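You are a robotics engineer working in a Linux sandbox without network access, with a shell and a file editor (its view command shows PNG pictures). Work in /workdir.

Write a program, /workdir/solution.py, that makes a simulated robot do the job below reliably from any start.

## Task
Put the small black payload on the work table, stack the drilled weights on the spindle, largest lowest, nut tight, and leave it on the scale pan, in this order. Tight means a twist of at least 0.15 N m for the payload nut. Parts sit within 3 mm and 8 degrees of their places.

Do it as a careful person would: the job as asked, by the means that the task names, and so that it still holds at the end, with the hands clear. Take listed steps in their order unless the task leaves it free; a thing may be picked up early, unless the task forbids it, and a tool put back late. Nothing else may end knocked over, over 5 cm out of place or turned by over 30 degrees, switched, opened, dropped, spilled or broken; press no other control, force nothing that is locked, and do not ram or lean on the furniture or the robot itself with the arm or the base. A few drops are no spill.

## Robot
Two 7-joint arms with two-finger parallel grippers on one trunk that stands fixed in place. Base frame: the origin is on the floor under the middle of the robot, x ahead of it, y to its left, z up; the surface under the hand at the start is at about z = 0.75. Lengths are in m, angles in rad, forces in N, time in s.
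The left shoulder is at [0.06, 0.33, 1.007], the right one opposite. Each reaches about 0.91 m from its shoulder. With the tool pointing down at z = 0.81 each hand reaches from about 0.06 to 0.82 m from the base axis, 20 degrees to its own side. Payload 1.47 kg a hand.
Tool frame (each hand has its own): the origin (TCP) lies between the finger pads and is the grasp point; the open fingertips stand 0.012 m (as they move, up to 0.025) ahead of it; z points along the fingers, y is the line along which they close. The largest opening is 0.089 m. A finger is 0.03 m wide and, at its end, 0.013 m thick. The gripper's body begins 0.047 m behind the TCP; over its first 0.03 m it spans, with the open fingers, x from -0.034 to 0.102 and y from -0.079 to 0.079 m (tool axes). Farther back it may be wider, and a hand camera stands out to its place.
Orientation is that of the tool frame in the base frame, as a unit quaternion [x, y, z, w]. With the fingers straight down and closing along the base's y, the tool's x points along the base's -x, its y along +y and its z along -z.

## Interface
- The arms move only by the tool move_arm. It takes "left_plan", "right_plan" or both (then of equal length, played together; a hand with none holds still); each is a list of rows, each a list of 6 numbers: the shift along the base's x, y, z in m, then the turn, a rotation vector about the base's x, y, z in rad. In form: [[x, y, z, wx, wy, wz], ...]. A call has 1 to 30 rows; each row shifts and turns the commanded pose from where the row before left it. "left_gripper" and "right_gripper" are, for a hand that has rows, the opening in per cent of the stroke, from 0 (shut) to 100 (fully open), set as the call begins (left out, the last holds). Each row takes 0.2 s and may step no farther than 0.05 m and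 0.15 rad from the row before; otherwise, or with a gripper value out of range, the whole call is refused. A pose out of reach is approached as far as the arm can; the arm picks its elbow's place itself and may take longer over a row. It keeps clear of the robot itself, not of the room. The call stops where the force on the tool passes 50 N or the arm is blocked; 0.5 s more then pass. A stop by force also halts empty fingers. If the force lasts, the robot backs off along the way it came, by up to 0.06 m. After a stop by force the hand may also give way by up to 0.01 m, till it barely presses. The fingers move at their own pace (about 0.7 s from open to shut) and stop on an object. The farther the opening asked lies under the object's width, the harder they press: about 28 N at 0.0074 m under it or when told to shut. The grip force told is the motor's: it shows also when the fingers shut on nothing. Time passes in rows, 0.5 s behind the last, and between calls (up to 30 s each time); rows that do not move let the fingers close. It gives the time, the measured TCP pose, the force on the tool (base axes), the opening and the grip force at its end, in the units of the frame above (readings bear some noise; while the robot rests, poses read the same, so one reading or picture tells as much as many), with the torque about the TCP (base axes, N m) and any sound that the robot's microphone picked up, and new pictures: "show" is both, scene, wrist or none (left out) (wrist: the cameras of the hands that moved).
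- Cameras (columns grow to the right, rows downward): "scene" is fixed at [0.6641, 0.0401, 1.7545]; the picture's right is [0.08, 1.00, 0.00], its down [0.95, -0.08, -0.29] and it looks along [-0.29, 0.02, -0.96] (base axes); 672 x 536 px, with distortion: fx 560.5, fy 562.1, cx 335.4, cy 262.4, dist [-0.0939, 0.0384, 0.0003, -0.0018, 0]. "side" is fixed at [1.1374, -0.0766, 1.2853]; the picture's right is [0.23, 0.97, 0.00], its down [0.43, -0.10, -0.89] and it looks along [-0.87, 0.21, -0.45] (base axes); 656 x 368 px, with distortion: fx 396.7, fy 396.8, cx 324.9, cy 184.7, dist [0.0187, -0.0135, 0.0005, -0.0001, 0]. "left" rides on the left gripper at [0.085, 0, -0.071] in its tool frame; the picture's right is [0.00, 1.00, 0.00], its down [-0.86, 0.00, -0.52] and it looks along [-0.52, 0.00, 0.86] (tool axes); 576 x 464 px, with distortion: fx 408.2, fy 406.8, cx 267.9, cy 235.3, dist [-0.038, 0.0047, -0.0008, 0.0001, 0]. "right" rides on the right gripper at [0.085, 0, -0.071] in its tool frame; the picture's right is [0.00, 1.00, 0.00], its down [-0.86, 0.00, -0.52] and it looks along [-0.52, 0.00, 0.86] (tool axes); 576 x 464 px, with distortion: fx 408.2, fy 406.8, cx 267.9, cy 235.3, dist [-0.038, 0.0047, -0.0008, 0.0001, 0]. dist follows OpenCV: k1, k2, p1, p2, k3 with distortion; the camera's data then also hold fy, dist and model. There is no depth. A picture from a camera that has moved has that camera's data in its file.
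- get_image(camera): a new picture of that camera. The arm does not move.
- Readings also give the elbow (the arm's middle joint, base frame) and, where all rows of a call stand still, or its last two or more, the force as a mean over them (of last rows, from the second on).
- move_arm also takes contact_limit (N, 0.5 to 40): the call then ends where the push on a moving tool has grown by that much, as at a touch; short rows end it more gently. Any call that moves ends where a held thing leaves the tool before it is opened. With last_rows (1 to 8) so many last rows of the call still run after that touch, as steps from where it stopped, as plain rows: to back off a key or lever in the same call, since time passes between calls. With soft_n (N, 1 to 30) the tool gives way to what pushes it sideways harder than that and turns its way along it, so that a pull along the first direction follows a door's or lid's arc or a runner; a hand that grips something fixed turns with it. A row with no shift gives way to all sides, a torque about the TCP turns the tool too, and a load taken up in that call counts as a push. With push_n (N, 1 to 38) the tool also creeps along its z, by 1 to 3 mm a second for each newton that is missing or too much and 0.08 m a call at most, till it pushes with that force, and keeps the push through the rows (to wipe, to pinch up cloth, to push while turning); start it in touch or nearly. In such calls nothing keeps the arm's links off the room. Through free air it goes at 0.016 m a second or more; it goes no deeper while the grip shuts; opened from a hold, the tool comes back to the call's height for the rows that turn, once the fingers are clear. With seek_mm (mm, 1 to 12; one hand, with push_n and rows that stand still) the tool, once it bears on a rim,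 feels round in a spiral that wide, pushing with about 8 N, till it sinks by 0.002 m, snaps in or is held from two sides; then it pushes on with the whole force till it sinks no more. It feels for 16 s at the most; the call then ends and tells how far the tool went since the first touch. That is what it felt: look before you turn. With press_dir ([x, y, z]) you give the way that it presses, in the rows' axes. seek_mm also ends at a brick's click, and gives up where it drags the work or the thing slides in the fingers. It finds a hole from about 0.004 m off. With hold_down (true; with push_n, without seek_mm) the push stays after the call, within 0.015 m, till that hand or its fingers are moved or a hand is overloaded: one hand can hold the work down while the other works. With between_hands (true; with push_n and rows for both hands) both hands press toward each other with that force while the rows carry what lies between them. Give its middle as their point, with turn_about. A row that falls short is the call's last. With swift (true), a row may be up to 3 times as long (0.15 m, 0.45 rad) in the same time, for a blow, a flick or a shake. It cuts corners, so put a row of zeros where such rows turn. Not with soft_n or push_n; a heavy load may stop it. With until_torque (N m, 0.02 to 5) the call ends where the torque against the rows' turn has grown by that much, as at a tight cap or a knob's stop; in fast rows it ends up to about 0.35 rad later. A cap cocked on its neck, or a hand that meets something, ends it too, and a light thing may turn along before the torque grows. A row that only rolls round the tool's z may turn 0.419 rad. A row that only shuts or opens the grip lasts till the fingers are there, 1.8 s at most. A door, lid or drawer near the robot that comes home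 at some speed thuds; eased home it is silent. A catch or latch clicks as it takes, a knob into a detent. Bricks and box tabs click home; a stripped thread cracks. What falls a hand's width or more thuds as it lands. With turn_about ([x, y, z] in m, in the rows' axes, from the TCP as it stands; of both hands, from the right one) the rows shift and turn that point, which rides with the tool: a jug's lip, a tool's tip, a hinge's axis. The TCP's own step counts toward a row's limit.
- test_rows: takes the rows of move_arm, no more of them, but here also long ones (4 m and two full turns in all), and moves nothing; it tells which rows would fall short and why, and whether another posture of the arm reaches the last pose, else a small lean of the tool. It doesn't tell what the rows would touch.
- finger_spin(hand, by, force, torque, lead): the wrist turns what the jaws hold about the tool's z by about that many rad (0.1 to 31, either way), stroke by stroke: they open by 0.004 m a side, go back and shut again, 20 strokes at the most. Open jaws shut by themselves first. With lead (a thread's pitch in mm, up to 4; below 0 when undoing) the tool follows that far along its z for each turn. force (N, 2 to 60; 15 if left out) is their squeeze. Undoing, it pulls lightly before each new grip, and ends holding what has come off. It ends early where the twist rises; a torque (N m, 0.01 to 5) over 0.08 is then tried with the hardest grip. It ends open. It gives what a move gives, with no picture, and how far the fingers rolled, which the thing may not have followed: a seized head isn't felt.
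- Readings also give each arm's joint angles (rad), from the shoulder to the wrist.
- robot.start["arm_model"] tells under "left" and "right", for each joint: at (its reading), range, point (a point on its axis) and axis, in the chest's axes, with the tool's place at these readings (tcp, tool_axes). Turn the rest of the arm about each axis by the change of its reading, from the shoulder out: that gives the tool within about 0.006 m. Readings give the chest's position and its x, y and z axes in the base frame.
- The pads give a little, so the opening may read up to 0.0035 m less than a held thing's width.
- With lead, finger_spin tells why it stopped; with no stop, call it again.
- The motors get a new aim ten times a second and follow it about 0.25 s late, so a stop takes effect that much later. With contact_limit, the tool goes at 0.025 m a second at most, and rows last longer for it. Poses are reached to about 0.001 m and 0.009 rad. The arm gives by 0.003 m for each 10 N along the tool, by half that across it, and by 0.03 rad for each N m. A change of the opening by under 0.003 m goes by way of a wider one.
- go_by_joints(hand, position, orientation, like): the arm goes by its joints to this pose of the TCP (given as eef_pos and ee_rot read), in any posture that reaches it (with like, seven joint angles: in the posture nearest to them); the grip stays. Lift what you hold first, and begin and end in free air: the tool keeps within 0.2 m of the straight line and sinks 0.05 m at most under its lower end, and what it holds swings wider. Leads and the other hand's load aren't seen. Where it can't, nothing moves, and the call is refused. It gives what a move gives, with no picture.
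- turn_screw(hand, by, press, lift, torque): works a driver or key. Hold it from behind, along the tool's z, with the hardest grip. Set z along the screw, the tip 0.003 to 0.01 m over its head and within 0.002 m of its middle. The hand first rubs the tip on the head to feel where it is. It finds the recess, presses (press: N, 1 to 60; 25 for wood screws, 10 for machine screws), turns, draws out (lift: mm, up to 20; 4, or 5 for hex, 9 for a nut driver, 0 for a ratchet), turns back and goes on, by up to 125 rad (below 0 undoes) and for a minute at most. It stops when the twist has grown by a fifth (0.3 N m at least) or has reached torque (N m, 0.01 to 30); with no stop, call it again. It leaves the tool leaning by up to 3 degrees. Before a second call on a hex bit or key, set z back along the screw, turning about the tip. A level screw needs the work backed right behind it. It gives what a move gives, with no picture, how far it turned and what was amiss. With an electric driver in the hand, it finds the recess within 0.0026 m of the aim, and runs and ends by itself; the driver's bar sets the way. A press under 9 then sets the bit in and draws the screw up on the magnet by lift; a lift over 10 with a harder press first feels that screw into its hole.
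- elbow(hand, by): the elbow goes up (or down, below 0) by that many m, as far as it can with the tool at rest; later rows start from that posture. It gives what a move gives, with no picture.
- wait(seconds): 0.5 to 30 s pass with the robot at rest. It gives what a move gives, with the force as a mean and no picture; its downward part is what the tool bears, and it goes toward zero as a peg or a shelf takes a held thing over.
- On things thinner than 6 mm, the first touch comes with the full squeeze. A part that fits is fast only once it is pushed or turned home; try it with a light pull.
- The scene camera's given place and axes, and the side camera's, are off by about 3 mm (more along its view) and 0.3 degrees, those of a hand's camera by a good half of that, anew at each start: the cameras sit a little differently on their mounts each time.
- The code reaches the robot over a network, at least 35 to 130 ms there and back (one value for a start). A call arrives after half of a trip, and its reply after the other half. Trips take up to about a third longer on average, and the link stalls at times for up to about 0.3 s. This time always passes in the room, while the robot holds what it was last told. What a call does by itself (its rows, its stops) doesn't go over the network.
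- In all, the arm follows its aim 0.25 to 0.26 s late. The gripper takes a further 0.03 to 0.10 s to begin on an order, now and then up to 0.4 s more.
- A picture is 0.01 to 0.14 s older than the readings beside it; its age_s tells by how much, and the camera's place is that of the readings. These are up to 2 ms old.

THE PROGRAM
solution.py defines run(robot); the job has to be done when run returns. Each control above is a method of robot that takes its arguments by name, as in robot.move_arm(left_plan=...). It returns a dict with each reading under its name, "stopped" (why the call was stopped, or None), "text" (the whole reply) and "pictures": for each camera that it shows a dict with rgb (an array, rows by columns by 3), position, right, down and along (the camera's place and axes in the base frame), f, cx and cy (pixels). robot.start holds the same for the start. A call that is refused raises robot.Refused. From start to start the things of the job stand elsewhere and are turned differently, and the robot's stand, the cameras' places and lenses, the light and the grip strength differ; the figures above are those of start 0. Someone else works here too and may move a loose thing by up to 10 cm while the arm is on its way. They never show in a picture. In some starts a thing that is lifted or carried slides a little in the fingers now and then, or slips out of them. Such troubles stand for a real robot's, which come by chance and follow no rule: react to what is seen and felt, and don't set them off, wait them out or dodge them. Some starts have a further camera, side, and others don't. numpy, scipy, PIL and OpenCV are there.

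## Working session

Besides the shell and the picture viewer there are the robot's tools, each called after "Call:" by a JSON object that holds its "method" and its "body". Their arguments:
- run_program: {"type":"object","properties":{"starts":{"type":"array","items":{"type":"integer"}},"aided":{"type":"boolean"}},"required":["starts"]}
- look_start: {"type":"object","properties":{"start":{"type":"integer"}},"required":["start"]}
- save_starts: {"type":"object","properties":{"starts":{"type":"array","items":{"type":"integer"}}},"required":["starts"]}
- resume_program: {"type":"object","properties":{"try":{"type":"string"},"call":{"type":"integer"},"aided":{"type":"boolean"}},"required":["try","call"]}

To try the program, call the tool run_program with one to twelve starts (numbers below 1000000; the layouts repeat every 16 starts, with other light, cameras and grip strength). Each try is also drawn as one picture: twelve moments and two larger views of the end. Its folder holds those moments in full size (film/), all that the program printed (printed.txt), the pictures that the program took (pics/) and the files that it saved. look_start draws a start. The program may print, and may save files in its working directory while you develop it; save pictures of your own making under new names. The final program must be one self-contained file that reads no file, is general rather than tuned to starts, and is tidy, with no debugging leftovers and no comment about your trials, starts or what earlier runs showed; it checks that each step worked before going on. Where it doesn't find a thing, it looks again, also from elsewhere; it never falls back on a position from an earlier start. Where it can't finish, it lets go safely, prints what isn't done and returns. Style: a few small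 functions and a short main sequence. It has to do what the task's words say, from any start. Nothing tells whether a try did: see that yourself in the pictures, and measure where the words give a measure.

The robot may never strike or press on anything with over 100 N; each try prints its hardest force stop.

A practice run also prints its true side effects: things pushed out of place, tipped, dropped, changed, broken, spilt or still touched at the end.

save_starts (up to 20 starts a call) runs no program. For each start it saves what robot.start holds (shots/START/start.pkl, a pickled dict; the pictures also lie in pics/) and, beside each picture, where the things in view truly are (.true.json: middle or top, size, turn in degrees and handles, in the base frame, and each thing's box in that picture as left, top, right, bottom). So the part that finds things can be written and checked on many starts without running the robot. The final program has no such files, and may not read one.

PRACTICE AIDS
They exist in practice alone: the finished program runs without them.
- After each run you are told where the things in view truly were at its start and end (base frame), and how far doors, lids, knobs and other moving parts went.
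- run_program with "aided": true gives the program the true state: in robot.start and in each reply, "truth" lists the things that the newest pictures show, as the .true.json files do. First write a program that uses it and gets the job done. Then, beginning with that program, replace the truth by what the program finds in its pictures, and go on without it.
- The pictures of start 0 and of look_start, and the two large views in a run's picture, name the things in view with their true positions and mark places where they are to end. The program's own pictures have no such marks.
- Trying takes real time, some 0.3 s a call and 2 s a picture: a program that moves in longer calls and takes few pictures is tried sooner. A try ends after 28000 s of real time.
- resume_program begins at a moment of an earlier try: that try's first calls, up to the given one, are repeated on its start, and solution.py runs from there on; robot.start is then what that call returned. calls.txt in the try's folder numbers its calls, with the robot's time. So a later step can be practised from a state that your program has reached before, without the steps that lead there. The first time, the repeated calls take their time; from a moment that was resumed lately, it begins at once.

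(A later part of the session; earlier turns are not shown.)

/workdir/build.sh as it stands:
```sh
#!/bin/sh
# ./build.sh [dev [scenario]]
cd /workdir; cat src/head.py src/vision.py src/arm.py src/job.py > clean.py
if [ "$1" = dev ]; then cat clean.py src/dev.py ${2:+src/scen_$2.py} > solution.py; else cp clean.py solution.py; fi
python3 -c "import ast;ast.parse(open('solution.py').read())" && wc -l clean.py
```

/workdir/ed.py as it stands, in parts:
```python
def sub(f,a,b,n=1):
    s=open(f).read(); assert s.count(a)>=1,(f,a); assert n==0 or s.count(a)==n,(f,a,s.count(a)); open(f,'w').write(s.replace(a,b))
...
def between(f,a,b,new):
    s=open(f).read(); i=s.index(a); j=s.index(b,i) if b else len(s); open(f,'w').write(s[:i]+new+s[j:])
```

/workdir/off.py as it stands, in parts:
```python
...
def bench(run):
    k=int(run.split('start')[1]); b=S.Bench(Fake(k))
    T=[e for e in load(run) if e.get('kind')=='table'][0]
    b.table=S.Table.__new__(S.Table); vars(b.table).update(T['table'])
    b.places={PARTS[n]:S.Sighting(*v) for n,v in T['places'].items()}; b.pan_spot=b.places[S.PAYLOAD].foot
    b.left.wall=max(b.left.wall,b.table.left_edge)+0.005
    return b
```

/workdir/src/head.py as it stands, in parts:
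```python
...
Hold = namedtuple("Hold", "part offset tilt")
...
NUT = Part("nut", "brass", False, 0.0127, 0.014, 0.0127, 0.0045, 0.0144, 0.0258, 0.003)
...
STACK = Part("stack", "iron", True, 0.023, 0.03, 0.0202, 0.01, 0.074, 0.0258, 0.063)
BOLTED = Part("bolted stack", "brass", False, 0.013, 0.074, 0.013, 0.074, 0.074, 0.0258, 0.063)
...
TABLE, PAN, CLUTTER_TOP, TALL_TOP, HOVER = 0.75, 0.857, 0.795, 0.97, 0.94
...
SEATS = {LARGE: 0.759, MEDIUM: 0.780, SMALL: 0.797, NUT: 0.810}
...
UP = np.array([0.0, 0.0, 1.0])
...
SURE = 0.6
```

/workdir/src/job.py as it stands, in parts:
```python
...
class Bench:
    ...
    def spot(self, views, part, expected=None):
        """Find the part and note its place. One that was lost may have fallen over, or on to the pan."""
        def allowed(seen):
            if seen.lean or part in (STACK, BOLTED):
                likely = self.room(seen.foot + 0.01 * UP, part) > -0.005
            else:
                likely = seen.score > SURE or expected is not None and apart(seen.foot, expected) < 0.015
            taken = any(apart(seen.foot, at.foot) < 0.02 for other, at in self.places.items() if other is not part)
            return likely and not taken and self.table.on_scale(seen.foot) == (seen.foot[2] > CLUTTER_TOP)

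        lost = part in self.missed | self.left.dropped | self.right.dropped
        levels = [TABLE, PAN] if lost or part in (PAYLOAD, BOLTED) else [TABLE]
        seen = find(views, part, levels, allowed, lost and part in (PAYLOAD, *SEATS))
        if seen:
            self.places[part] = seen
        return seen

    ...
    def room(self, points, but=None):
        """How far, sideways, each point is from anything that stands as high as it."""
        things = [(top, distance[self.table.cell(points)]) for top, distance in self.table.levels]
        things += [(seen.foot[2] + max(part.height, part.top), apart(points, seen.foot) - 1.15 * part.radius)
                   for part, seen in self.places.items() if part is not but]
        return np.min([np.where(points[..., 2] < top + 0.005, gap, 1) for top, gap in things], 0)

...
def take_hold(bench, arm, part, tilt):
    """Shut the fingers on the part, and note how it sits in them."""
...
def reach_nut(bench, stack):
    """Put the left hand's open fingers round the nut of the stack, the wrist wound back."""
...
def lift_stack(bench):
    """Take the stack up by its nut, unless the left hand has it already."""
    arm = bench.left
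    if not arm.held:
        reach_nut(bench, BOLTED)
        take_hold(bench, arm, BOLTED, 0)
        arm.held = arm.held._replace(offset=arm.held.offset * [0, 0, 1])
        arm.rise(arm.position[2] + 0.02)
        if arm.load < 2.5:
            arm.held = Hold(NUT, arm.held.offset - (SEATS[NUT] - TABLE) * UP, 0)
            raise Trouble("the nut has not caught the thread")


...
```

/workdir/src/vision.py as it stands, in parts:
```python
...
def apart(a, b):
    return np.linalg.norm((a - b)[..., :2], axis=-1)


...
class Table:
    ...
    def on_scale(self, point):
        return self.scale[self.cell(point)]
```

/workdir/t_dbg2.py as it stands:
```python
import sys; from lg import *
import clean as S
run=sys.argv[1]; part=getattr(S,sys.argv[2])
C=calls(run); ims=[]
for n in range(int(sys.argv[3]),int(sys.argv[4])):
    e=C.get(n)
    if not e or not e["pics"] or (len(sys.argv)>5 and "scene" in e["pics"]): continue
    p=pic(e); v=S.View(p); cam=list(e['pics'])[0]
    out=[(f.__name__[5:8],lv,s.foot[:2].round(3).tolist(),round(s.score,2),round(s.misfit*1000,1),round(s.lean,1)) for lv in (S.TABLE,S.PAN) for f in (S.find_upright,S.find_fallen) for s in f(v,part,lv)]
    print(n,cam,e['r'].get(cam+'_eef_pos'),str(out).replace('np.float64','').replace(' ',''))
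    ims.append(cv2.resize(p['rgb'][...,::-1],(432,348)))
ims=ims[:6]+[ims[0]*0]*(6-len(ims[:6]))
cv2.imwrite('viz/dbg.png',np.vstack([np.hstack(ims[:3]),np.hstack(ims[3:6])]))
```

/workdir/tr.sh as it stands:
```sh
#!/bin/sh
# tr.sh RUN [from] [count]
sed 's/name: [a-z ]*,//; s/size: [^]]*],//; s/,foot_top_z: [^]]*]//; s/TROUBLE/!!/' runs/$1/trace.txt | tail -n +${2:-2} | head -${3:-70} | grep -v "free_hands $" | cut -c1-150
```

```bash
cd /workdir; python3 lg.py 028_start12 270 304 l | cut -c1-170 | tail -36; python3 t_dbg2.py 028_start12 STACK 268 305 | cut -c1-300
```

```text
270 t531.9 go_b  {'hand': 'left'} |l [0.64,0.1188,1.2492] y160.3 F[0.0,-0.6,0.5] T[-0.05,-0.05,-0.01] w0.0351 g0.0
271 t534.2 go_b  {'hand': 'right'} |l [0.6398,0.1189,1.249] y160.3 F[0.7,0.2,-0.6] T[0.03,0.01,-0.01] w0.0351 g0.0
272 t535.1 move [('r',1,[0.0,0.0,0.0,0.0,0.0,0.0])] {'show': 'wrist'} |l [0.6399,0.1189,1.249] y160.3 F[-0.5,0.5,-0.1] T[0.0,-0.02,-0.02] w0.0351 g0.0
273 t538.4 go_b  {'hand': 'right'} |l [0.6399,0.1188,1.249] y160.3 F[-1.1,-0.7,0.0] T[-0.03,0.01,0.01] w0.0351 g0.0
274 t539.2 move [('r',1,[0.0,0.0,0.0,0.0,0.0,0.0])] {'show': 'wrist'} |l [0.6399,0.1188,1.249] y160.3 F[-0.4,0.6,0.7] T[-0.01,-0.03,-0.01] w0.0351 g0.1
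275 t541.4 go_b  {'hand': 'right'} |l [0.6399,0.1183,1.2489] y160.3 F[-0.1,0.7,0.0] T[0.01,-0.03,-0.01] w0.0351 g0.1
276 t543.8 go_b  {'hand': 'left'} |l [0.68,0.0504,1.0404] y180.1 F[-0.3,-0.7,0.1] T[0.0,-0.01,0.02] w0.0351 g0.1
277 t544.7 move [('l',1,[0.0,0.0,0.0,0.0,0.0,0.0])] {'show': 'wrist'} |l [0.68,0.0502,1.0404] y180.0 F[-0.4,-0.2,0.1] T[-0.01,0.0,-0.04] w0.0351 g0.0
278 t546.8 go_b  {'hand': 'left'} |l [0.5997,0.1996,1.0794] y179.9 F[0.0,-0.3,-0.1] T[0.01,0.01,-0.01] w0.0351 g0.2
279 t547.7 move [('l',1,[0.0,0.0,0.0,0.0,0.0,0.0])] {'show': 'wrist'} |l [0.5998,0.1997,1.0795] y179.9 F[0.3,-0.7,-0.1] T[0.01,0.03,0.02] w0.0351 g0.2
280 t0.0 get_  {'camera': 'scene'}
281 t550.3 go_b  {'hand': 'left'} |l [0.6399,0.1195,1.2498] y160.5 F[-0.1,0.3,-0.1] T[0.0,0.02,-0.02] w0.0351 g0.1
282 t552.7 go_b  {'hand': 'right'} |l [0.6398,0.12,1.25] y160.6 F[-0.8,-0.8,0.0] T[0.01,-0.04,0.0] w0.0351 g0.0
283 t553.6 move [('r',1,[0.0,0.0,0.0,0.0,0.0,0.0])] {'show': 'wrist'} |l [0.6398,0.1199,1.2499] y160.4 F[0.2,0.6,-0.5] T[-0.02,-0.01,0.03] w0.0351 g0.0
284 t557.2 go_b  {'hand': 'right'} |l [0.6399,0.12,1.2499] y160.4 F[-0.8,0.2,0.0] T[0.0,0.01,-0.03] w0.0351 g0.0
285 t558.0 move [('r',1,[0.0,0.0,0.0,0.0,0.0,0.0])] {'show': 'wrist'} |l [0.6399,0.12,1.2499] y160.4 F[-0.8,0.4,-0.2] T[0.0,-0.01,-0.01] w0.0351 g0.0
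286 t560.2 go_b  {'hand': 'right'} |l [0.6398,0.1198,1.2499] y160.4 F[0.8,-0.1,0.0] T[-0.01,-0.03,0.02] w0.0351 g0.1
287 t561.8 go_b  {'hand': 'left'} |l [0.7299,0.089,1.0005] y179.9 F[-0.1,-0.6,0.3] T[0.04,0.06,0.02] w0.0351 g0.1
288 t562.6 move [('l',1,[0.0,0.0,0.0,0.0,0.0,0.0])] {'show': 'wrist'} |l [0.7303,0.0898,0.9998] y179.9 F[-0.3,0.6,-0.3] T[0.05,0.02,-0.02] w0.0351 g0.2
289 t564.0 go_b  {'hand': 'left'} |l [0.6501,0.2397,1.0401] y180.0 F[0.5,0.3,0.4] T[0.0,-0.01,-0.01] w0.0351 g0.0
290 t564.8 move [('l',1,[0.0,0.0,0.0,0.0,0.0,0.0])] {'show': 'wrist'} |l [0.6501,0.24,1.0394] y180.0 F[0.5,-0.4,0.3] T[-0.02,-0.02,0.02] w0.0351 g0.0
291 t0.0 get_  {'camera': 'scene'}
292 t572.2 go_b  {'hand': 'left'} |l [0.4242,0.034,0.9401] y99.9 F[0.3,1.0,0.3] T[-0.02,0.01,0.03] w0.0351 g0.0
293 t573.9 move [('l',1,[0.0,0.0,0.0,0.0,0.0,0.0])] {'left_gripper': 39.14510686164228} |l [0.4242,0.034,0.9401] y99.9 F[0.3,0.6,0.6] T[0.04,0.0,0.0] w0.0351 g0.0
294 t574.8 move [('l',1,[0.0,0.0,0.0,0.0,0.0,0.0])] {'show': 'wrist'} |l [0.4242,0.034,0.9401] y99.9 F[0.4,0.7,-0.5] T[-0.04,-0.01,-0.03] w0.0351 g0.2
295 t576.5 move [('l',1,[-0.0004,-0.0008,0.0,0.0,-0.0,-0.0])]  |l [0.423,0.033,0.94] y99.9 F[-0.6,-0.5,-0.4] T[0.02,0.02,0.02] w0.0351 g0.0
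296 t583.5 move [('l',30,[0.0,0.0,-0.1603,0.0,0.0,0.0])] {'contact_limit': 5} |l [0.4232,0.0335,0.7806] y99.9 F[-0.1,-0.3,0.9] T[0.02,0.01,0.01] w0.0351 g0.0
297 t585.0 move [('l',1,[0.0,0.0,0.0,0.0,0.0,0.0])] {'left_gripper': 0.0} |l [0.4232,0.0335,0.7807] y99.9 F[0.2,0.2,-0.5] T[-0.01,0.0,0.02] w0.0257 g24.2
298 t586.0 move [('l',1,[0.0,0.0,0.0,0.0,0.0,0.0])] {'show': 'wrist'} |l [0.4231,0.0335,0.7807] y99.9 F[-0.5,0.1,-0.2] T[0.02,-0.03,0.01] w0.0257 g23.6
299 t587.0 move [('l',1,[0.0,0.0,0.0,0.0,0.0,0.0])] {'contact_limit': 8} |l [0.4231,0.0335,0.7807] y99.9 F[0.6,-0.5,-0.6] T[-0.02,-0.02,0.01] w0.0257 g23.9
300 t588.4 move [('l',4,[0.0,0.0,0.101,0.0,0.0,0.0])]  |l [0.4223,0.0339,0.8816] y99.9 F[-0.5,0.0,-1.3] T[0.02,0.05,0.0] w0.0257 g23.7
301 t589.8 go_b  {'hand': 'left'} |l [0.224,-0.1399,0.881] y99.9 F[-0.2,0.3,-0.7] T[-0.04,0.04,-0.03] w0.0257 g23.8
302 t592.2 go_b  {'hand': 'left'} |l [0.468,0.1023,0.8807] y99.7 F[0.6,0.2,0.4] T[0.0,0.05,0.0] w0.0257 g23.6
303 t593.3 move [('l',2,[-0.006,0.0338,0.02,0.0,0.0,0.0])]  |l [0.4616,0.1362,0.9012] y99.7 F[0.1,0.3,0.6] T[0.01,-0.01,0.02] w0.0257 g24.1
304 t594.9 move [('l',1,[0.0,0.0,0.0,0.0,0.0,0.0])] {'show': 'wrist'} |l [0.4618,0.1371,0.9007] y99.7 F[-0.2,-0.4,-0.4] T[-0.01,0.01,0.0] w0.0257 g23.8
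269 left [0.4233, 0.0358, 0.9395] [('upr',0.75,[0.339,0.037],(0.66),(-0.1),0.0)]
272 right [0.3001, 0.0201, 1.0401] [('upr',0.75,[0.335,0.039],(0.66),(0.1),0.0),('upr',0.857,[0.467,0.111],(0.5),(-1.1),0.0)]
274 right [0.5, -0.0602, 1.0396] []
277 left [0.68, 0.0502, 1.0404] [('upr',0.75,[0.657,0.255],(0.82),(-0.5),0.0),('fal',0.75,[0.655,0.267],(0.71),(0.2),3.1)]
279 left [0.5998, 0.1997, 1.0795] [('upr',0.75,[0.656,0.259],(0.99),(-0.6),0.0),('fal',0.75,[0.655,0.264],(0.89),(0.8),3.1)]
280 scene None [('upr',0.75,[0.337,0.039],(0.99),(-0.3),0.0),('upr',0.75,[0.524,0.131],(0.46),(0.8),0.0),('upr',0.75,[0.503,0.129],(0.47),(-0.1),0.0),('upr',0.75,[0.744,-0.115],(0.48),(0.1),0.0),('fal',0.75,[0.335,0.038],(0.99),(0.3),3.1),('upr',0.857,[0.778,0.254],(0.53),(-0.7),0.0),('upr',0.857,[0
283 right [0.3497, 0.0597, 0.9997] [('upr',0.75,[0.335,0.039],(0.98),(0.1),0.0)]
285 right [0.5501, -0.02, 0.9998] []
288 left [0.7303, 0.0898, 0.9998] [('upr',0.75,[0.658,0.257],(0.59),(0.4),0.0)]
290 left [0.6501, 0.24, 1.0394] [('upr',0.75,[0.657,0.26],(0.95),(-0.7),0.0),('upr',0.75,[0.417,0.083],(0.45),(-0.4),0.0),('fal',0.75,[0.653,0.262],(0.81),(0.8),3.1)]
291 scene None [('upr',0.75,[0.337,0.039],(0.99),(-0.3),0.0),('upr',0.75,[0.871,0.324],(0.59),(0.7),0.0),('upr',0.75,[0.651,0.261],(0.94),(0.1),0.0),('upr',0.75,[0.503,0.129],(0.46),(-0.1),0.0),('upr',0.75,[0.744,-0.115],(0.48),(-0.1),0.0),('fal',0.75,[0.335,0.038],(0.99),(0.4),3.1),('fal',0.75,[0.6
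294 left [0.4242, 0.034, 0.9401] [('upr',0.75,[0.338,0.037],(0.65),(-0.2),0.0)]
298 left [0.4231, 0.0335, 0.7807] []
304 left [0.4618, 0.1371, 0.9007] []
```

```bash
cd /workdir; cp -r src src_v4; cat ed.py; cat > /tmp/e1.py <<'EOF'
from ed import *
between(J, "        def allowed(seen):", "        lost = part in", '''        def allowed(seen):
            sure = seen.score > SURE or seen.lean or expected is not None and apart(seen.foot, expected) < 0.015
            mistakable = seen.lean or part in (STACK, BOLTED)
            taken = any(apart(seen.foot, at.foot) < 0.02 for other, at in self.places.items() if other is not part)
            taken = taken or mistakable and self.room(seen.foot + 0.01 * UP, part) < -0.005
            return sure and not taken and self.table.on_scale(seen.foot) == (seen.foot[2] > CLUTTER_TOP)

''')
sub(J, '''        reach_nut(bench, BOLTED)
        take_hold(bench, arm, BOLTED, 0)
''', '''        reach_nut(bench, BOLTED)
        seen = bench.places[BOLTED]
        take_hold(bench, arm, BOLTED, 0)
''')
sub(J, '''            arm.held = Hold(NUT, arm.held.offset - (SEATS[NUT] - TABLE) * UP, 0)
''', '''            arm.held, bench.places[STACK] = Hold(NUT, arm.held.offset - (SEATS[NUT] - TABLE) * UP, 0), seen
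''')
EOF
PYTHONPATH=. python3 /tmp/e1.py; sed -n '/def spot(self/,/return seen/p' src/job.py; ./build.sh dev
```

```text
def sub(f,a,b,n=1):
    s=open(f).read(); assert s.count(a)>=1,(f,a); assert n==0 or s.count(a)==n,(f,a,s.count(a)); open(f,'w').write(s.replace(a,b))
H,V,A,J,D='src/head.py','src/vision.py','src/arm.py','src/job.py','src/dev.py'
def between(f,a,b,new):
    s=open(f).read(); i=s.index(a); j=s.index(b,i) if b else len(s); open(f,'w').write(s[:i]+new+s[j:])
    def spot(self, views, part, expected=None):
        """Find the part and note its place. One that was lost may have fallen over, or on to the pan."""
        def allowed(seen):
            sure = seen.score > SURE or seen.lean or expected is not None and apart(seen.foot, expected) < 0.015
            mistakable = seen.lean or part in (STACK, BOLTED)
            taken = any(apart(seen.foot, at.foot) < 0.02 for other, at in self.places.items() if other is not part)
            taken = taken or mistakable and self.room(seen.foot + 0.01 * UP, part) < -0.005
            return sure and not taken and self.table.on_scale(seen.foot) == (seen.foot[2] > CLUTTER_TOP)

        lost = part in self.missed | self.left.dropped | self.right.dropped
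        levels = [TABLE, PAN] if lost or part in (PAYLOAD, BOLTED) else [TABLE]
        seen = find(views, part, levels, allowed, lost and part in (PAYLOAD, *SEATS))
        if seen:
            self.places[part] = seen
        return seen
1075 clean.py
```

Call:
{"method": "run_program", "body": {"starts": [21,29,16,17,20,22,23,24], "aided": true}}

```text
start 21: the program ran to its end; ended at 777 s after 408 calls; force stops 0; side effects: none; picture: runs/029_start21/film.png
truly, at the start (base frame, m): small black payload middle [0.495, 0.317, 0.875], turned 9.0 degrees; work table top [0.657, -0.05, 0.75], turned 0.0 degrees; scale pan top [0.499, 0.321, 0.857], turned 1.0 degrees; payload spindle middle [0.259, 0.249, 0.785], turned -35.0 degrees; large drilled weight middle [0.395, 0.087, 0.76], turned -153.0 degrees; medium drilled weight middle [0.548, 0.099, 0.758], turned -80.0 degrees; small drilled weight middle [0.3, 0.079, 0.756], turned -66.0 degrees; payload nut middle [0.616, 0.152, 0.757], turned -100.0 degrees; two kilo iron weight middle [0.384, 0.314, 0.879], turned 37.0 degrees; steel scale pan middle [0.443, 0.321, 0.851], turned 1.0 degrees; scale power switch middle [0.326, 0.283, 0.805], turned to 12.0 degrees (shut -12.0, open 12.0); bench scale middle [0.443, 0.294, 0.802], turned 1.0 degrees; zero key middle [0.489, 0.19, 0.821], slid to -0.0 (shut 0.0, open 0.001); tare key middle [0.507, 0.191, 0.821], slid to -0.0 (shut 0.0, open 0.001); pieces key middle [0.484, 0.176, 0.809], slid to -0.0 (shut 0.0, open 0.001); unit key middle [0.525, 0.191, 0.821], slid to -0.0 (shut 0.0, open 0.001)
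truly, at the end (base frame, m): small black payload middle [0.64, 0.316, 0.768], turned 8.0 degrees; scale pan top [0.499, 0.321, 0.857], turned 1.0 degrees; payload spindle middle [0.503, 0.314, 0.892], turned 7.0 degrees; large drilled weight middle [0.502, 0.314, 0.877], turned -131.0 degrees; medium drilled weight middle [0.503, 0.315, 0.896], turned -18.0 degrees; small drilled weight middle [0.503, 0.315, 0.911], turned -168.0 degrees; payload nut middle [0.503, 0.314, 0.924], turned -87.0 degrees; lid middle [0.27, -0.385, 0.96], turned -55.0 degrees; water bottle middle [0.27, -0.385, 0.856], turned -55.0 degrees; pencil middle [0.301, -0.599, 0.825], turned 1.0 degrees; ballast tub middle [0.378, -0.362, 0.793], turned 28.0 degrees; pen pot middle [0.285, -0.6, 0.799], turned 0.0 degrees
truly, parts that move: scale power switch turns from -12 (shut) to 12 (open) degrees: 12 at the start, 12 to 12 on the way, 12 at the end; zero key slides from 0 (shut) to 1 (open) mm: -0 at the start, -0 to -0 on the way, -0 at the end; tare key slides from 0 (shut) to 1 (open) mm: -0 at the start, -0 to -0 on the way, -0 at the end; pieces key slides from 0 (shut) to 1 (open) mm: -0 at the start, -0 to -0 on the way, -0 at the end; unit key slides from 0 (shut) to 1 (open) mm: -0 at the start, -0 to -0 on the way, -0 at the end; memory plus key slides from 0 (shut) to 1 (open) mm: -0 at the start, -0 to -0 on the way, -0 at the end; weight case lid turns from 0 (shut) to 105 (open) degrees: -0 at the start, -0 to -0 on the way, -0 at the end; cal key slides from 0 (shut) to 1 (open) mm: -0 at the start, -0 to -0 on the way, -0 at the end
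Could not put the large weight on the spindle: the spindle slipped out of the fingers.
Could not put the large weight on the spindle: the large weight slipped out of the fingers.
Could not put the large weight on the spindle: the large weight sits badly in the fingers.
Could not put the large weight on the spindle: the spindle is not where it was seen.
Could not free the hands: the large weight found no place to stand.
Could not put the large weight on the spindle: the spindle slipped out of the fingers.
The nut is tight: 0.21 N m.
Done.

start 29: the program ran to its end; ended at 475 s after 243 calls; force stops 0; side effects: none; picture: runs/029_start29/film.png
truly, at the start (base frame, m): small black payload middle [0.595, 0.263, 0.875], turned 14.0 degrees; work table top [0.757, -0.15, 0.75], turned 0.0 degrees; scale pan top [0.599, 0.268, 0.857], turned 6.0 degrees; payload spindle middle [0.461, 0.004, 0.785], turned 167.0 degrees; large drilled weight middle [0.592, 0.021, 0.76], turned -156.0 degrees; medium drilled weight middle [0.319, -0.03, 0.758], turned -174.0 degrees; small drilled weight middle [0.726, -0.041, 0.756], turned -65.0 degrees; payload nut middle [0.75, 0.135, 0.757], turned 66.0 degrees; two kilo iron weight middle [0.485, 0.25, 0.879], turned 42.0 degrees; steel scale pan middle [0.543, 0.262, 0.851], turned 6.0 degrees; scale power switch middle [0.43, 0.213, 0.805], turned to 12.0 degrees (shut -12.0, open 12.0); bench scale middle [0.546, 0.236, 0.802], turned 6.0 degrees; one kilo iron weight middle [0.4, -0.136, 0.773], turned 4.0 degrees; zero key middle [0.601, 0.137, 0.821], slid to -0.0 (shut 0.0, open 0.001); five hundred gram iron weight middle [0.496, -0.128, 0.769], turned -6.0 degrees; tare key middle [0.619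, 0.139, 0.821], slid to -0.0 (shut 0.0, open 0.001)
truly, at the end (base frame, m): small black payload middle [0.735, 0.267, 0.768], turned 14.0 degrees; work table top [0.757, -0.15, 0.75], turned 0.0 degrees; scale pan top [0.599, 0.268, 0.857], turned 6.0 degrees; payload spindle middle [0.597, 0.263, 0.892], turned -140.0 degrees; large drilled weight middle [0.597, 0.264, 0.877], turned -121.0 degrees; medium drilled weight middle [0.597, 0.263, 0.896], turned -122.0 degrees; small drilled weight middle [0.596, 0.264, 0.911], turned -34.0 degrees; payload nut middle [0.597, 0.263, 0.924], turned 88.0 degrees; lid middle [0.37, -0.485, 0.96], turned -55.0 degrees; water bottle middle [0.37, -0.485, 0.856], turned -55.0 degrees; two kilo iron weight middle [0.485, 0.25, 0.879], turned 42.0 degrees; unit key middle [0.637, 0.141, 0.821], slid to -0.0 (shut 0.0, open 0.001); tare key middle [0.619, 0.139, 0.821], slid to -0.0 (shut 0.0, open 0.001); zero key middle [0.601, 0.137, 0.821], slid to -0.0 (shut 0.0, open 0.001); steel scale pan middle [0.543, 0.262, 0.851], turned 6.0 degrees; ballast tub middle [0.478, -0.462, 0.793], turned 28.0 degrees
truly, parts that move: scale power switch turns from -12 (shut) to 12 (open) degrees: 12 at the start, 12 to 12 on the way, 12 at the end; zero key slides from 0 (shut) to 1 (open) mm: -0 at the start, -0 to -0 on the way, -0 at the end; tare key slides from 0 (shut) to 1 (open) mm: -0 at the start, -0 to -0 on the way, -0 at the end; unit key slides from 0 (shut) to 1 (open) mm: -0 at the start, -0 to -0 on the way, -0 at the end; pieces key slides from 0 (shut) to 1 (open) mm: -0 at the start, -0 to -0 on the way, -0 at the end; cal key slides from 0 (shut) to 1 (open) mm: -0 at the start, -0 to -0 on the way, -0 at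 the end; memory plus key slides from 0 (shut) to 1 (open) mm: -0 at the start, -0 to -0 on the way, -0 at the end; weight case lid turns from 0 (shut) to 105 (open) degrees: -0 at the start, -0 to -0 on the way, -0 at the end
Could not put the large weight on the spindle: the large weight slipped out of the fingers.
The nut is tight: 0.26 N m.
Done.

start 16: the program ran to its end; ended at 470 s after 253 calls; force stops 0; side effects: none; picture: runs/029_start16/film.png
truly, at the start (base frame, m): small black payload middle [0.493, 0.222, 0.875], turned 9.0 degrees; work table top [0.657, -0.15, 0.75], turned 0.0 degrees; scale pan top [0.496, 0.227, 0.857], turned 1.0 degrees; payload spindle middle [0.253, 0.024, 0.785], turned -87.0 degrees; large drilled weight middle [0.364, -0.011, 0.76], turned -25.0 degrees; medium drilled weight middle [0.614, 0.081, 0.758], turned 144.0 degrees; small drilled weight middle [0.477, 0.005, 0.756], turned -152.0 degrees; payload nut middle [0.619, -0.069, 0.757], turned 48.0 degrees; two kilo iron weight middle [0.382, 0.218, 0.879], turned 37.0 degrees; five hundred gram iron weight middle [0.396, -0.128, 0.769], turned -6.0 degrees; one kilo iron weight middle [0.3, -0.136, 0.773], turned 4.0 degrees; steel scale pan middle [0.44, 0.226, 0.851], turned 1.0 degrees; wooden weight tray middle [0.39, -0.135, 0.758], turned 0.0 degrees; hundred gram iron weight middle [0.468, -0.106, 0.764], turned -12.0 degrees; two hundred gram iron weight middle [0.468, -0.16, 0.766], turned 10.0 degrees; fifty gram iron weight middle [0.512, -0.128, 0.762], turned 20.0 degrees
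truly, at the end (base frame, m): small black payload middle [0.64, 0.219, 0.768], turned 9.0 degrees; work table top [0.657, -0.15, 0.75], turned 0.0 degrees; scale pan top [0.496, 0.227, 0.857], turned 1.0 degrees; payload spindle middle [0.495, 0.223, 0.892], turned 131.0 degrees; large drilled weight middle [0.495, 0.223, 0.877], turned 174.0 degrees; medium drilled weight middle [0.495, 0.223, 0.896], turned 122.0 degrees; small drilled weight middle [0.494, 0.223, 0.911], turned 65.0 degrees; payload nut middle [0.495, 0.223, 0.924], turned -128.0 degrees; lid middle [0.27, -0.485, 0.96], turned -55.0 degrees; water bottle middle [0.27, -0.485, 0.856], turned -55.0 degrees; ballast tub middle [0.378, -0.462, 0.793], turned 28.0 degrees; jar lid middle [0.585, -0.415, 0.834], turned -35.0 degrees; lab beaker middle [0.418, -0.312, 0.797], turned 65.0 degrees; unit key middle [0.524, 0.097, 0.821], slid to -0.0 (shut 0.0, open 0.001)
truly, parts that move: scale power switch turns from -12 (shut) to 12 (open) degrees: 12 at the start, 12 to 12 on the way, 12 at the end; zero key slides from 0 (shut) to 1 (open) mm: -0 at the start, -0 to -0 on the way, -0 at the end; tare key slides from 0 (shut) to 1 (open) mm: -0 at the start, -0 to -0 on the way, -0 at the end; pieces key slides from 0 (shut) to 1 (open) mm: -0 at the start, -0 to -0 on the way, -0 at the end; unit key slides from 0 (shut) to 1 (open) mm: -0 at the start, -0 to -0 on the way, -0 at the end; memory plus key slides from 0 (shut) to 1 (open) mm: -0 at the start, -0 to -0 on the way, -0 at the end; cal key slides from 0 (shut) to 1 (open) mm: -0 at the start, -0 to -0 on the way, -0 at the end; weight case lid turns from 0 (shut) to 105 (open) degrees: -0 at the start, -0 to -0 on the way, -0 at the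 end
Could not put the large weight on the spindle: the hand touched something on its way to the large weight.
Could not put the medium weight on the spindle: it found no way there; nothing moved.
Could not put the medium weight on the spindle: it found no way there; nothing moved.
Could not put the medium weight on the spindle: it found no way there; nothing moved.
The nut is tight: 0.24 N m.
Done.

start 17: the program ran to its end; ended at 446 s after 225 calls; force stops 0; side effects: none; picture: runs/029_start17/film.png
truly, at the start (base frame, m): small black payload middle [0.662, 0.182, 0.875], turned 13.0 degrees; work table top [0.807, -0.2, 0.75], turned 0.0 degrees; scale pan top [0.665, 0.186, 0.857], turned 5.0 degrees; payload spindle middle [0.415, 0.111, 0.785], turned 2.0 degrees; large drilled weight middle [0.42, -0.033, 0.76], turned 83.0 degrees; medium drilled weight middle [0.511, -0.038, 0.758], turned 174.0 degrees; small drilled weight middle [0.725, -0.133, 0.756], turned -4.0 degrees; payload nut middle [0.613, -0.087, 0.757], turned -92.0 degrees; two kilo iron weight middle [0.551, 0.171, 0.879], turned 40.0 degrees; scale power switch middle [0.495, 0.136, 0.805], turned to 12.0 degrees (shut -12.0, open 12.0); steel scale pan middle [0.609, 0.182, 0.851], turned 5.0 degrees; one kilo iron weight middle [0.45, -0.186, 0.773], turned 4.0 degrees; bench scale middle [0.611, 0.155, 0.802], turned 5.0 degrees; five hundred gram iron weight middle [0.546, -0.178, 0.769], turned -6.0 degrees
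truly, at the end (base frame, m): small black payload middle [0.415, 0.212, 0.768], turned 132.0 degrees; work table top [0.807, -0.2, 0.75], turned 0.0 degrees; scale pan top [0.665, 0.186, 0.857], turned 5.0 degrees; payload spindle middle [0.661, 0.182, 0.892], turned 50.0 degrees; large drilled weight middle [0.661, 0.182, 0.877], turned 133.0 degrees; medium drilled weight middle [0.661, 0.182, 0.896], turned -117.0 degrees; small drilled weight middle [0.662, 0.181, 0.911], turned 6.0 degrees; payload nut middle [0.661, 0.182, 0.924], turned -71.0 degrees; lid middle [0.42, -0.535, 0.96], turned -55.0 degrees; water bottle middle [0.42, -0.535, 0.856], turned -55.0 degrees; two kilo iron weight middle [0.551, 0.171, 0.879], turned 40.0 degrees; steel scale pan middle [0.609, 0.182, 0.851], turned 5.0 degrees; zero key middle [0.664, 0.055, 0.821], slid to -0.0 (shut 0.0, open 0.001); tare key middle [0.682, 0.057, 0.821], slid to -0.0 (shut 0.0, open 0.001); unit key middle [0.7, 0.058, 0.821], slid to -0.0 (shut 0.0, open 0.001); pieces key middle [0.66, 0.04, 0.809], slid to -0.0 (shut 0.0, open 0.001)
truly, parts that move: scale power switch turns from -12 (shut) to 12 (open) degrees: 12 at the start, 12 to 12 on the way, 12 at the end; zero key slides from 0 (shut) to 1 (open) mm: -0 at the start, -0 to -0 on the way, -0 at the end; tare key slides from 0 (shut) to 1 (open) mm: -0 at the start, -0 to -0 on the way, -0 at the end; unit key slides from 0 (shut) to 1 (open) mm: -0 at the start, -0 to -0 on the way, -0 at the end; pieces key slides from 0 (shut) to 1 (open) mm: -0 at the start, -0 to -0 on the way, -0 at the end; memory plus key slides from 0 (shut) to 1 (open) mm: -0 at the start, -0 to -0 on the way, -0 at the end; cal key slides from 0 (shut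) to 1 (open) mm: -0 at the start, -0 to -0 on the way, -0 at the end; weight case lid turns from 0 (shut) to 105 (open) degrees: -0 at the start, -0 to -0 on the way, -0 at the end
The nut is tight: 0.26 N m.
Done.

start 20: the program ran to its end; ended at 493 s after 258 calls; force stops 0; side effects: none; picture: runs/029_start20/film.png
truly, at the start (base frame, m): small black payload middle [0.477, 0.238, 0.875], turned 2.0 degrees; work table top [0.657, -0.15, 0.75], turned 0.0 degrees; scale pan top [0.481, 0.242, 0.857], turned -6.0 degrees; payload spindle middle [0.281, -0.001, 0.785], turned -74.0 degrees; large drilled weight middle [0.538, 0.013, 0.76], turned 116.0 degrees; medium drilled weight middle [0.243, 0.083, 0.758], turned -30.0 degrees; small drilled weight middle [0.464, -0.004, 0.756], turned -114.0 degrees; payload nut middle [0.643, 0.036, 0.757], turned -6.0 degrees; two kilo iron weight middle [0.366, 0.249, 0.879], turned 29.0 degrees; steel scale pan middle [0.425, 0.248, 0.851], turned -6.0 degrees; five hundred gram iron weight middle [0.396, -0.128, 0.769], turned -6.0 degrees; zero key middle [0.455, 0.114, 0.821], slid to -0.0 (shut 0.0, open 0.001); pieces key middle [0.448, 0.099, 0.809], slid to -0.0 (shut 0.0, open 0.001); tare key middle [0.473, 0.112, 0.821], slid to -0.0 (shut 0.0, open 0.001); one kilo iron weight middle [0.3, -0.136, 0.773], turned 4.0 degrees; memory plus key middle [0.466, 0.097, 0.809], slid to -0.0 (shut 0.0, open 0.001)
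truly, at the end (base frame, m): small black payload middle [0.623, 0.228, 0.768], turned 1.0 degrees; work table top [0.657, -0.15, 0.75], turned 0.0 degrees; scale pan top [0.481, 0.242, 0.857], turned -6.0 degrees; payload spindle middle [0.474, 0.234, 0.892], turned -24.0 degrees; large drilled weight middle [0.474, 0.233, 0.877], turned 179.0 degrees; medium drilled weight middle [0.473, 0.234, 0.896], turned 33.0 degrees; small drilled weight middle [0.473, 0.233, 0.911], turned -48.0 degrees; payload nut middle [0.474, 0.234, 0.924], turned 45.0 degrees; lid middle [0.27, -0.485, 0.96], turned -55.0 degrees; water bottle middle [0.27, -0.485, 0.856], turned -55.0 degrees; ballast tub middle [0.378, -0.462, 0.793], turned 28.0 degrees; jar lid middle [0.585, -0.415, 0.834], turned -35.0 degrees; lab beaker middle [0.418, -0.312, 0.797], turned 65.0 degrees
truly, parts that move: zero key slides from 0 (shut) to 1 (open) mm: -0 at the start, -0 to -0 on the way, -0 at the end; pieces key slides from 0 (shut) to 1 (open) mm: -0 at the start, -0 to -0 on the way, -0 at the end; tare key slides from 0 (shut) to 1 (open) mm: -0 at the start, -0 to -0 on the way, -0 at the end; memory plus key slides from 0 (shut) to 1 (open) mm: -0 at the start, -0 to -0 on the way, -0 at the end; scale power switch turns from -12 (shut) to 12 (open) degrees: 12 at the start, 12 to 12 on the way, 12 at the end; unit key slides from 0 (shut) to 1 (open) mm: -0 at the start, -0 to -0 on the way, -0 at the end; cal key slides from 0 (shut) to 1 (open) mm: -0 at the start, -0 to -0 on the way, -0 at the end; weight case lid turns from 0 (shut) to 105 (open) degrees: -0 at the start, -0 to -0 on the way, -0 at the end
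Could not put the large weight on the spindle: the spindle is not where it was seen.
The nut is tight: 0.31 N m.
Done.

start 22: the program ran to its end; ended at 469 s after 250 calls; force stops 0; side effects: none; picture: runs/029_start22/film.png
truly, at the start (base frame, m): small black payload middle [0.555, 0.187, 0.875], turned 14.0 degrees; work table top [0.707, -0.2, 0.75], turned 0.0 degrees; scale pan top [0.559, 0.191, 0.857], turned 6.0 degrees; payload spindle middle [0.486, -0.041, 0.785], turned -158.0 degrees; large drilled weight middle [0.383, -0.067, 0.76], turned 19.0 degrees; medium drilled weight middle [0.675, 0.019, 0.758], turned 76.0 degrees; small drilled weight middle [0.3, -0.064, 0.756], turned -168.0 degrees; payload nut middle [0.557, -0.056, 0.757], turned 70.0 degrees; two kilo iron weight middle [0.445, 0.174, 0.879], turned 42.0 degrees; steel scale pan middle [0.503, 0.186, 0.851], turned 6.0 degrees; scale power switch middle [0.389, 0.138, 0.805], turned to 12.0 degrees (shut -12.0, open 12.0); bench scale middle [0.506, 0.159, 0.802], turned 6.0 degrees; one kilo iron weight middle [0.35, -0.186, 0.773], turned 4.0 degrees; five hundred gram iron weight middle [0.446, -0.178, 0.769], turned -6.0 degrees; zero key middle [0.56, 0.06, 0.821], slid to -0.0 (shut 0.0, open 0.001); tare key middle [0.578, 0.062, 0.821], slid to -0.0 (shut 0.0, open 0.001)
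truly, at the end (base frame, m): small black payload middle [0.702, 0.218, 0.768], turned 15.0 degrees; scale pan top [0.559, 0.191, 0.857], turned 6.0 degrees; payload spindle middle [0.556, 0.19, 0.892], turned -97.0 degrees; large drilled weight middle [0.556, 0.19, 0.877], turned 79.0 degrees; medium drilled weight middle [0.556, 0.189, 0.896], turned 106.0 degrees; small drilled weight middle [0.557, 0.189, 0.911], turned -136.0 degrees; payload nut middle [0.556, 0.19, 0.924], turned 94.0 degrees; lid middle [0.32, -0.535, 0.96], turned -55.0 degrees; water bottle middle [0.32, -0.535, 0.856], turned -55.0 degrees; two kilo iron weight middle [0.445, 0.174, 0.879], turned 42.0 degrees; steel scale pan middle [0.503, 0.186, 0.851], turned 6.0 degrees; ballast tub middle [0.428, -0.512, 0.793], turned 28.0 degrees; lab beaker middle [0.468, -0.362, 0.797], turned 65.0 degrees; unit key middle [0.596, 0.064, 0.821], slid to -0.0 (shut 0.0, open 0.001); tare key middle [0.578, 0.062, 0.821], slid to -0.0 (shut 0.0, open 0.001); zero key middle [0.56, 0.06, 0.821], slid to -0.0 (shut 0.0, open 0.001)
truly, parts that move: scale power switch turns from -12 (shut) to 12 (open) degrees: 12 at the start, 12 to 12 on the way, 12 at the end; zero key slides from 0 (shut) to 1 (open) mm: -0 at the start, -0 to -0 on the way, -0 at the end; tare key slides from 0 (shut) to 1 (open) mm: -0 at the start, -0 to -0 on the way, -0 at the end; unit key slides from 0 (shut) to 1 (open) mm: -0 at the start, -0 to -0 on the way, -0 at the end; pieces key slides from 0 (shut) to 1 (open) mm: -0 at the start, -0 to -0 on the way, -0 at the end; memory plus key slides from 0 (shut) to 1 (open) mm: -0 at the start, -0 to -0 on the way, -0 at the end; cal key slides from 0 (shut) to 1 (open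) mm: -0 at the start, -0 to -0 on the way, -0 at the end; weight case lid turns from 0 (shut) to 105 (open) degrees: -0 at the start, -0 to -0 on the way, -0 at the end
Could not put the payload on the table: the payload found no place to stand.
Could not free the hands: the payload slipped out of the fingers.
Could not put the medium weight on the spindle: the medium weight slipped out of the fingers.
The nut is tight: 0.25 N m.
Done.

start 23: the program ran to its end; ended at 474 s after 244 calls; force stops 0; side effects: none; picture: runs/029_start23/film.png
truly, at the start (base frame, m): small black payload middle [0.54, 0.173, 0.875], turned 8.0 degrees; work table top [0.707, -0.2, 0.75], turned 0.0 degrees; scale pan top [0.544, 0.177, 0.857], turned 0.0 degrees; payload spindle middle [0.298, -0.07, 0.785], turned -159.0 degrees; large drilled weight middle [0.313, 0.016, 0.76], turned 124.0 degrees; medium drilled weight middle [0.293, 0.119, 0.758], turned -103.0 degrees; small drilled weight middle [0.684, 0.15, 0.756], turned -129.0 degrees; payload nut middle [0.483, -0.037, 0.757], turned -160.0 degrees; two kilo iron weight middle [0.429, 0.171, 0.879], turned 36.0 degrees; steel scale pan middle [0.488, 0.177, 0.851], turned 0.0 degrees; scale power switch middle [0.37, 0.141, 0.805], turned to 12.0 degrees (shut -12.0, open 12.0); one kilo iron weight middle [0.35, -0.186, 0.773], turned 4.0 degrees; bench scale middle [0.488, 0.151, 0.802], turned 0.0 degrees; zero key middle [0.532, 0.047, 0.821], slid to -0.0 (shut 0.0, open 0.001); pieces key middle [0.527, 0.032, 0.809], slid to -0.0 (shut 0.0, open 0.001); five hundred gram iron weight middle [0.446, -0.178, 0.769], turned -6.0 degrees
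truly, at the end (base frame, m): small black payload middle [0.681, 0.252, 0.768], turned 8.0 degrees; work table top [0.707, -0.2, 0.75], turned 0.0 degrees; scale pan top [0.544, 0.177, 0.857], turned 0.0 degrees; payload spindle middle [0.531, 0.18, 0.892], turned -97.0 degrees; large drilled weight middle [0.531, 0.18, 0.877], turned -113.0 degrees; medium drilled weight middle [0.532, 0.18, 0.896], turned 18.0 degrees; small drilled weight middle [0.531, 0.181, 0.911], turned -67.0 degrees; payload nut middle [0.531, 0.18, 0.924], turned -129.0 degrees; lid middle [0.32, -0.535, 0.96], turned -55.0 degrees; water bottle middle [0.32, -0.535, 0.856], turned -55.0 degrees; steel scale pan middle [0.488, 0.177, 0.851], turned 0.0 degrees; ballast tub middle [0.428, -0.512, 0.793], turned 28.0 degrees; two kilo iron weight middle [0.429, 0.171, 0.879], turned 36.0 degrees; lab beaker middle [0.468, -0.362, 0.797], turned 65.0 degrees; unit key middle [0.568, 0.047, 0.821], slid to -0.0 (shut 0.0, open 0.001); steel weighing bowl middle [0.35, -0.35, 0.774], turned 0.0 degrees
truly, parts that move: scale power switch turns from -12 (shut) to 12 (open) degrees: 12 at the start, 12 to 12 on the way, 12 at the end; zero key slides from 0 (shut) to 1 (open) mm: -0 at the start, -0 to -0 on the way, -0 at the end; pieces key slides from 0 (shut) to 1 (open) mm: -0 at the start, -0 to -0 on the way, -0 at the end; unit key slides from 0 (shut) to 1 (open) mm: -0 at the start, -0 to -0 on the way, -0 at the end; tare key slides from 0 (shut) to 1 (open) mm: -0 at the start, -0 to -0 on the way, -0 at the end; memory plus key slides from 0 (shut) to 1 (open) mm: -0 at the start, -0 to -0 on the way, -0 at the end; cal key slides from 0 (shut) to 1 (open) mm: -0 at the start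, -0 to -0 on the way, -0 at the end; weight case lid turns from 0 (shut) to 105 (open) degrees: -0 at the start, -0 to -0 on the way, -0 at the end
Could not tighten the nut: the bolted stack slipped out of the fingers.
The nut is tight: 0.25 N m.
Done.

start 24: the program ran to its end; ended at 489 s after 245 calls; force stops 0; side effects: weightkg tipped; picture: runs/029_start24/film.png
truly, at the start (base frame, m): small black payload middle [0.657, 0.182, 0.875], turned -5.0 degrees; scale pan top [0.661, 0.185, 0.857], turned -13.0 degrees; payload spindle middle [0.396, 0.058, 0.785], turned -10.0 degrees; large drilled weight middle [0.425, -0.045, 0.76], turned 19.0 degrees; medium drilled weight middle [0.506, -0.065, 0.758], turned -84.0 degrees; small drilled weight middle [0.61, -0.031, 0.756], turned -19.0 degrees; payload nut middle [0.671, -0.06, 0.757], turned -138.0 degrees; two kilo iron weight middle [0.548, 0.204, 0.879], turned 23.0 degrees; scale power switch middle [0.484, 0.187, 0.805], turned to 12.0 degrees (shut -12.0, open 12.0); steel scale pan middle [0.607, 0.197, 0.851], turned -12.0 degrees; bench scale middle [0.601, 0.171, 0.802], turned -12.0 degrees; zero key middle [0.621, 0.06, 0.821], slid to -0.0 (shut 0.0, open 0.001); pieces key middle [0.613, 0.047, 0.809], slid to -0.0 (shut 0.0, open 0.001); tare key middle [0.639, 0.056, 0.821], slid to -0.0 (shut 0.0, open 0.001); one kilo iron weight middle [0.4, -0.186, 0.773], turned 4.0 degrees; memory plus key middle [0.631, 0.043, 0.809], slid to -0.0 (shut 0.0, open 0.001)
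truly, at the end (base frame, m): small black payload middle [0.411, 0.145, 0.768], turned 114.0 degrees; work table top [0.757, -0.2, 0.75], turned 0.0 degrees; scale pan top [0.662, 0.185, 0.857], turned -13.0 degrees; payload spindle middle [0.652, 0.185, 0.892], turned 40.0 degrees; large drilled weight middle [0.653, 0.184, 0.877], turned -51.0 degrees; medium drilled weight middle [0.652, 0.184, 0.896], turned -152.0 degrees; small drilled weight middle [0.652, 0.184, 0.911], turned 30.0 degrees; payload nut middle [0.652, 0.185, 0.924], turned -120.0 degrees; lid middle [0.37, -0.535, 0.96], turned -55.0 degrees; water bottle middle [0.37, -0.535, 0.856], turned -55.0 degrees; steel scale pan middle [0.607, 0.197, 0.851], turned -12.0 degrees; zero key middle [0.621, 0.06, 0.821], slid to -0.0 (shut 0.0, open 0.001); tare key middle [0.639, 0.056, 0.821], slid to -0.0 (shut 0.0, open 0.001); unit key middle [0.657, 0.052, 0.821], slid to -0.0 (shut 0.0, open 0.001); ballast tub middle [0.478, -0.512, 0.793], turned 28.0 degrees; steel weighing bowl middle [0.4, -0.35, 0.774], turned 0.0 degrees
truly, parts that move: scale power switch turns from -12 (shut) to 12 (open) degrees: 12 at the start, 12 to 12 on the way, 12 at the end; zero key slides from 0 (shut) to 1 (open) mm: -0 at the start, -0 to -0 on the way, -0 at the end; pieces key slides from 0 (shut) to 1 (open) mm: -0 at the start, -0 to -0 on the way, -0 at the end; tare key slides from 0 (shut) to 1 (open) mm: -0 at the start, -0 to -0 on the way, -0 at the end; memory plus key slides from 0 (shut) to 1 (open) mm: -0 at the start, -0 to -0 on the way, -0 at the end; unit key slides from 0 (shut) to 1 (open) mm: -0 at the start, -0 to -0 on the way, -0 at the end; cal key slides from 0 (shut) to 1 (open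) mm: -0 at the start, -0 to -0 on the way, -0 at the end; weight case lid turns from 0 (shut) to 105 (open) degrees: -0 at the start, -0 to -0 on the way, -0 at the end
Could not put the payload on the table: the payload found no place to stand.
Could not put the medium weight on the spindle: the medium weight slipped out of the fingers.
The nut is tight: 0.27 N m.
Done.
```

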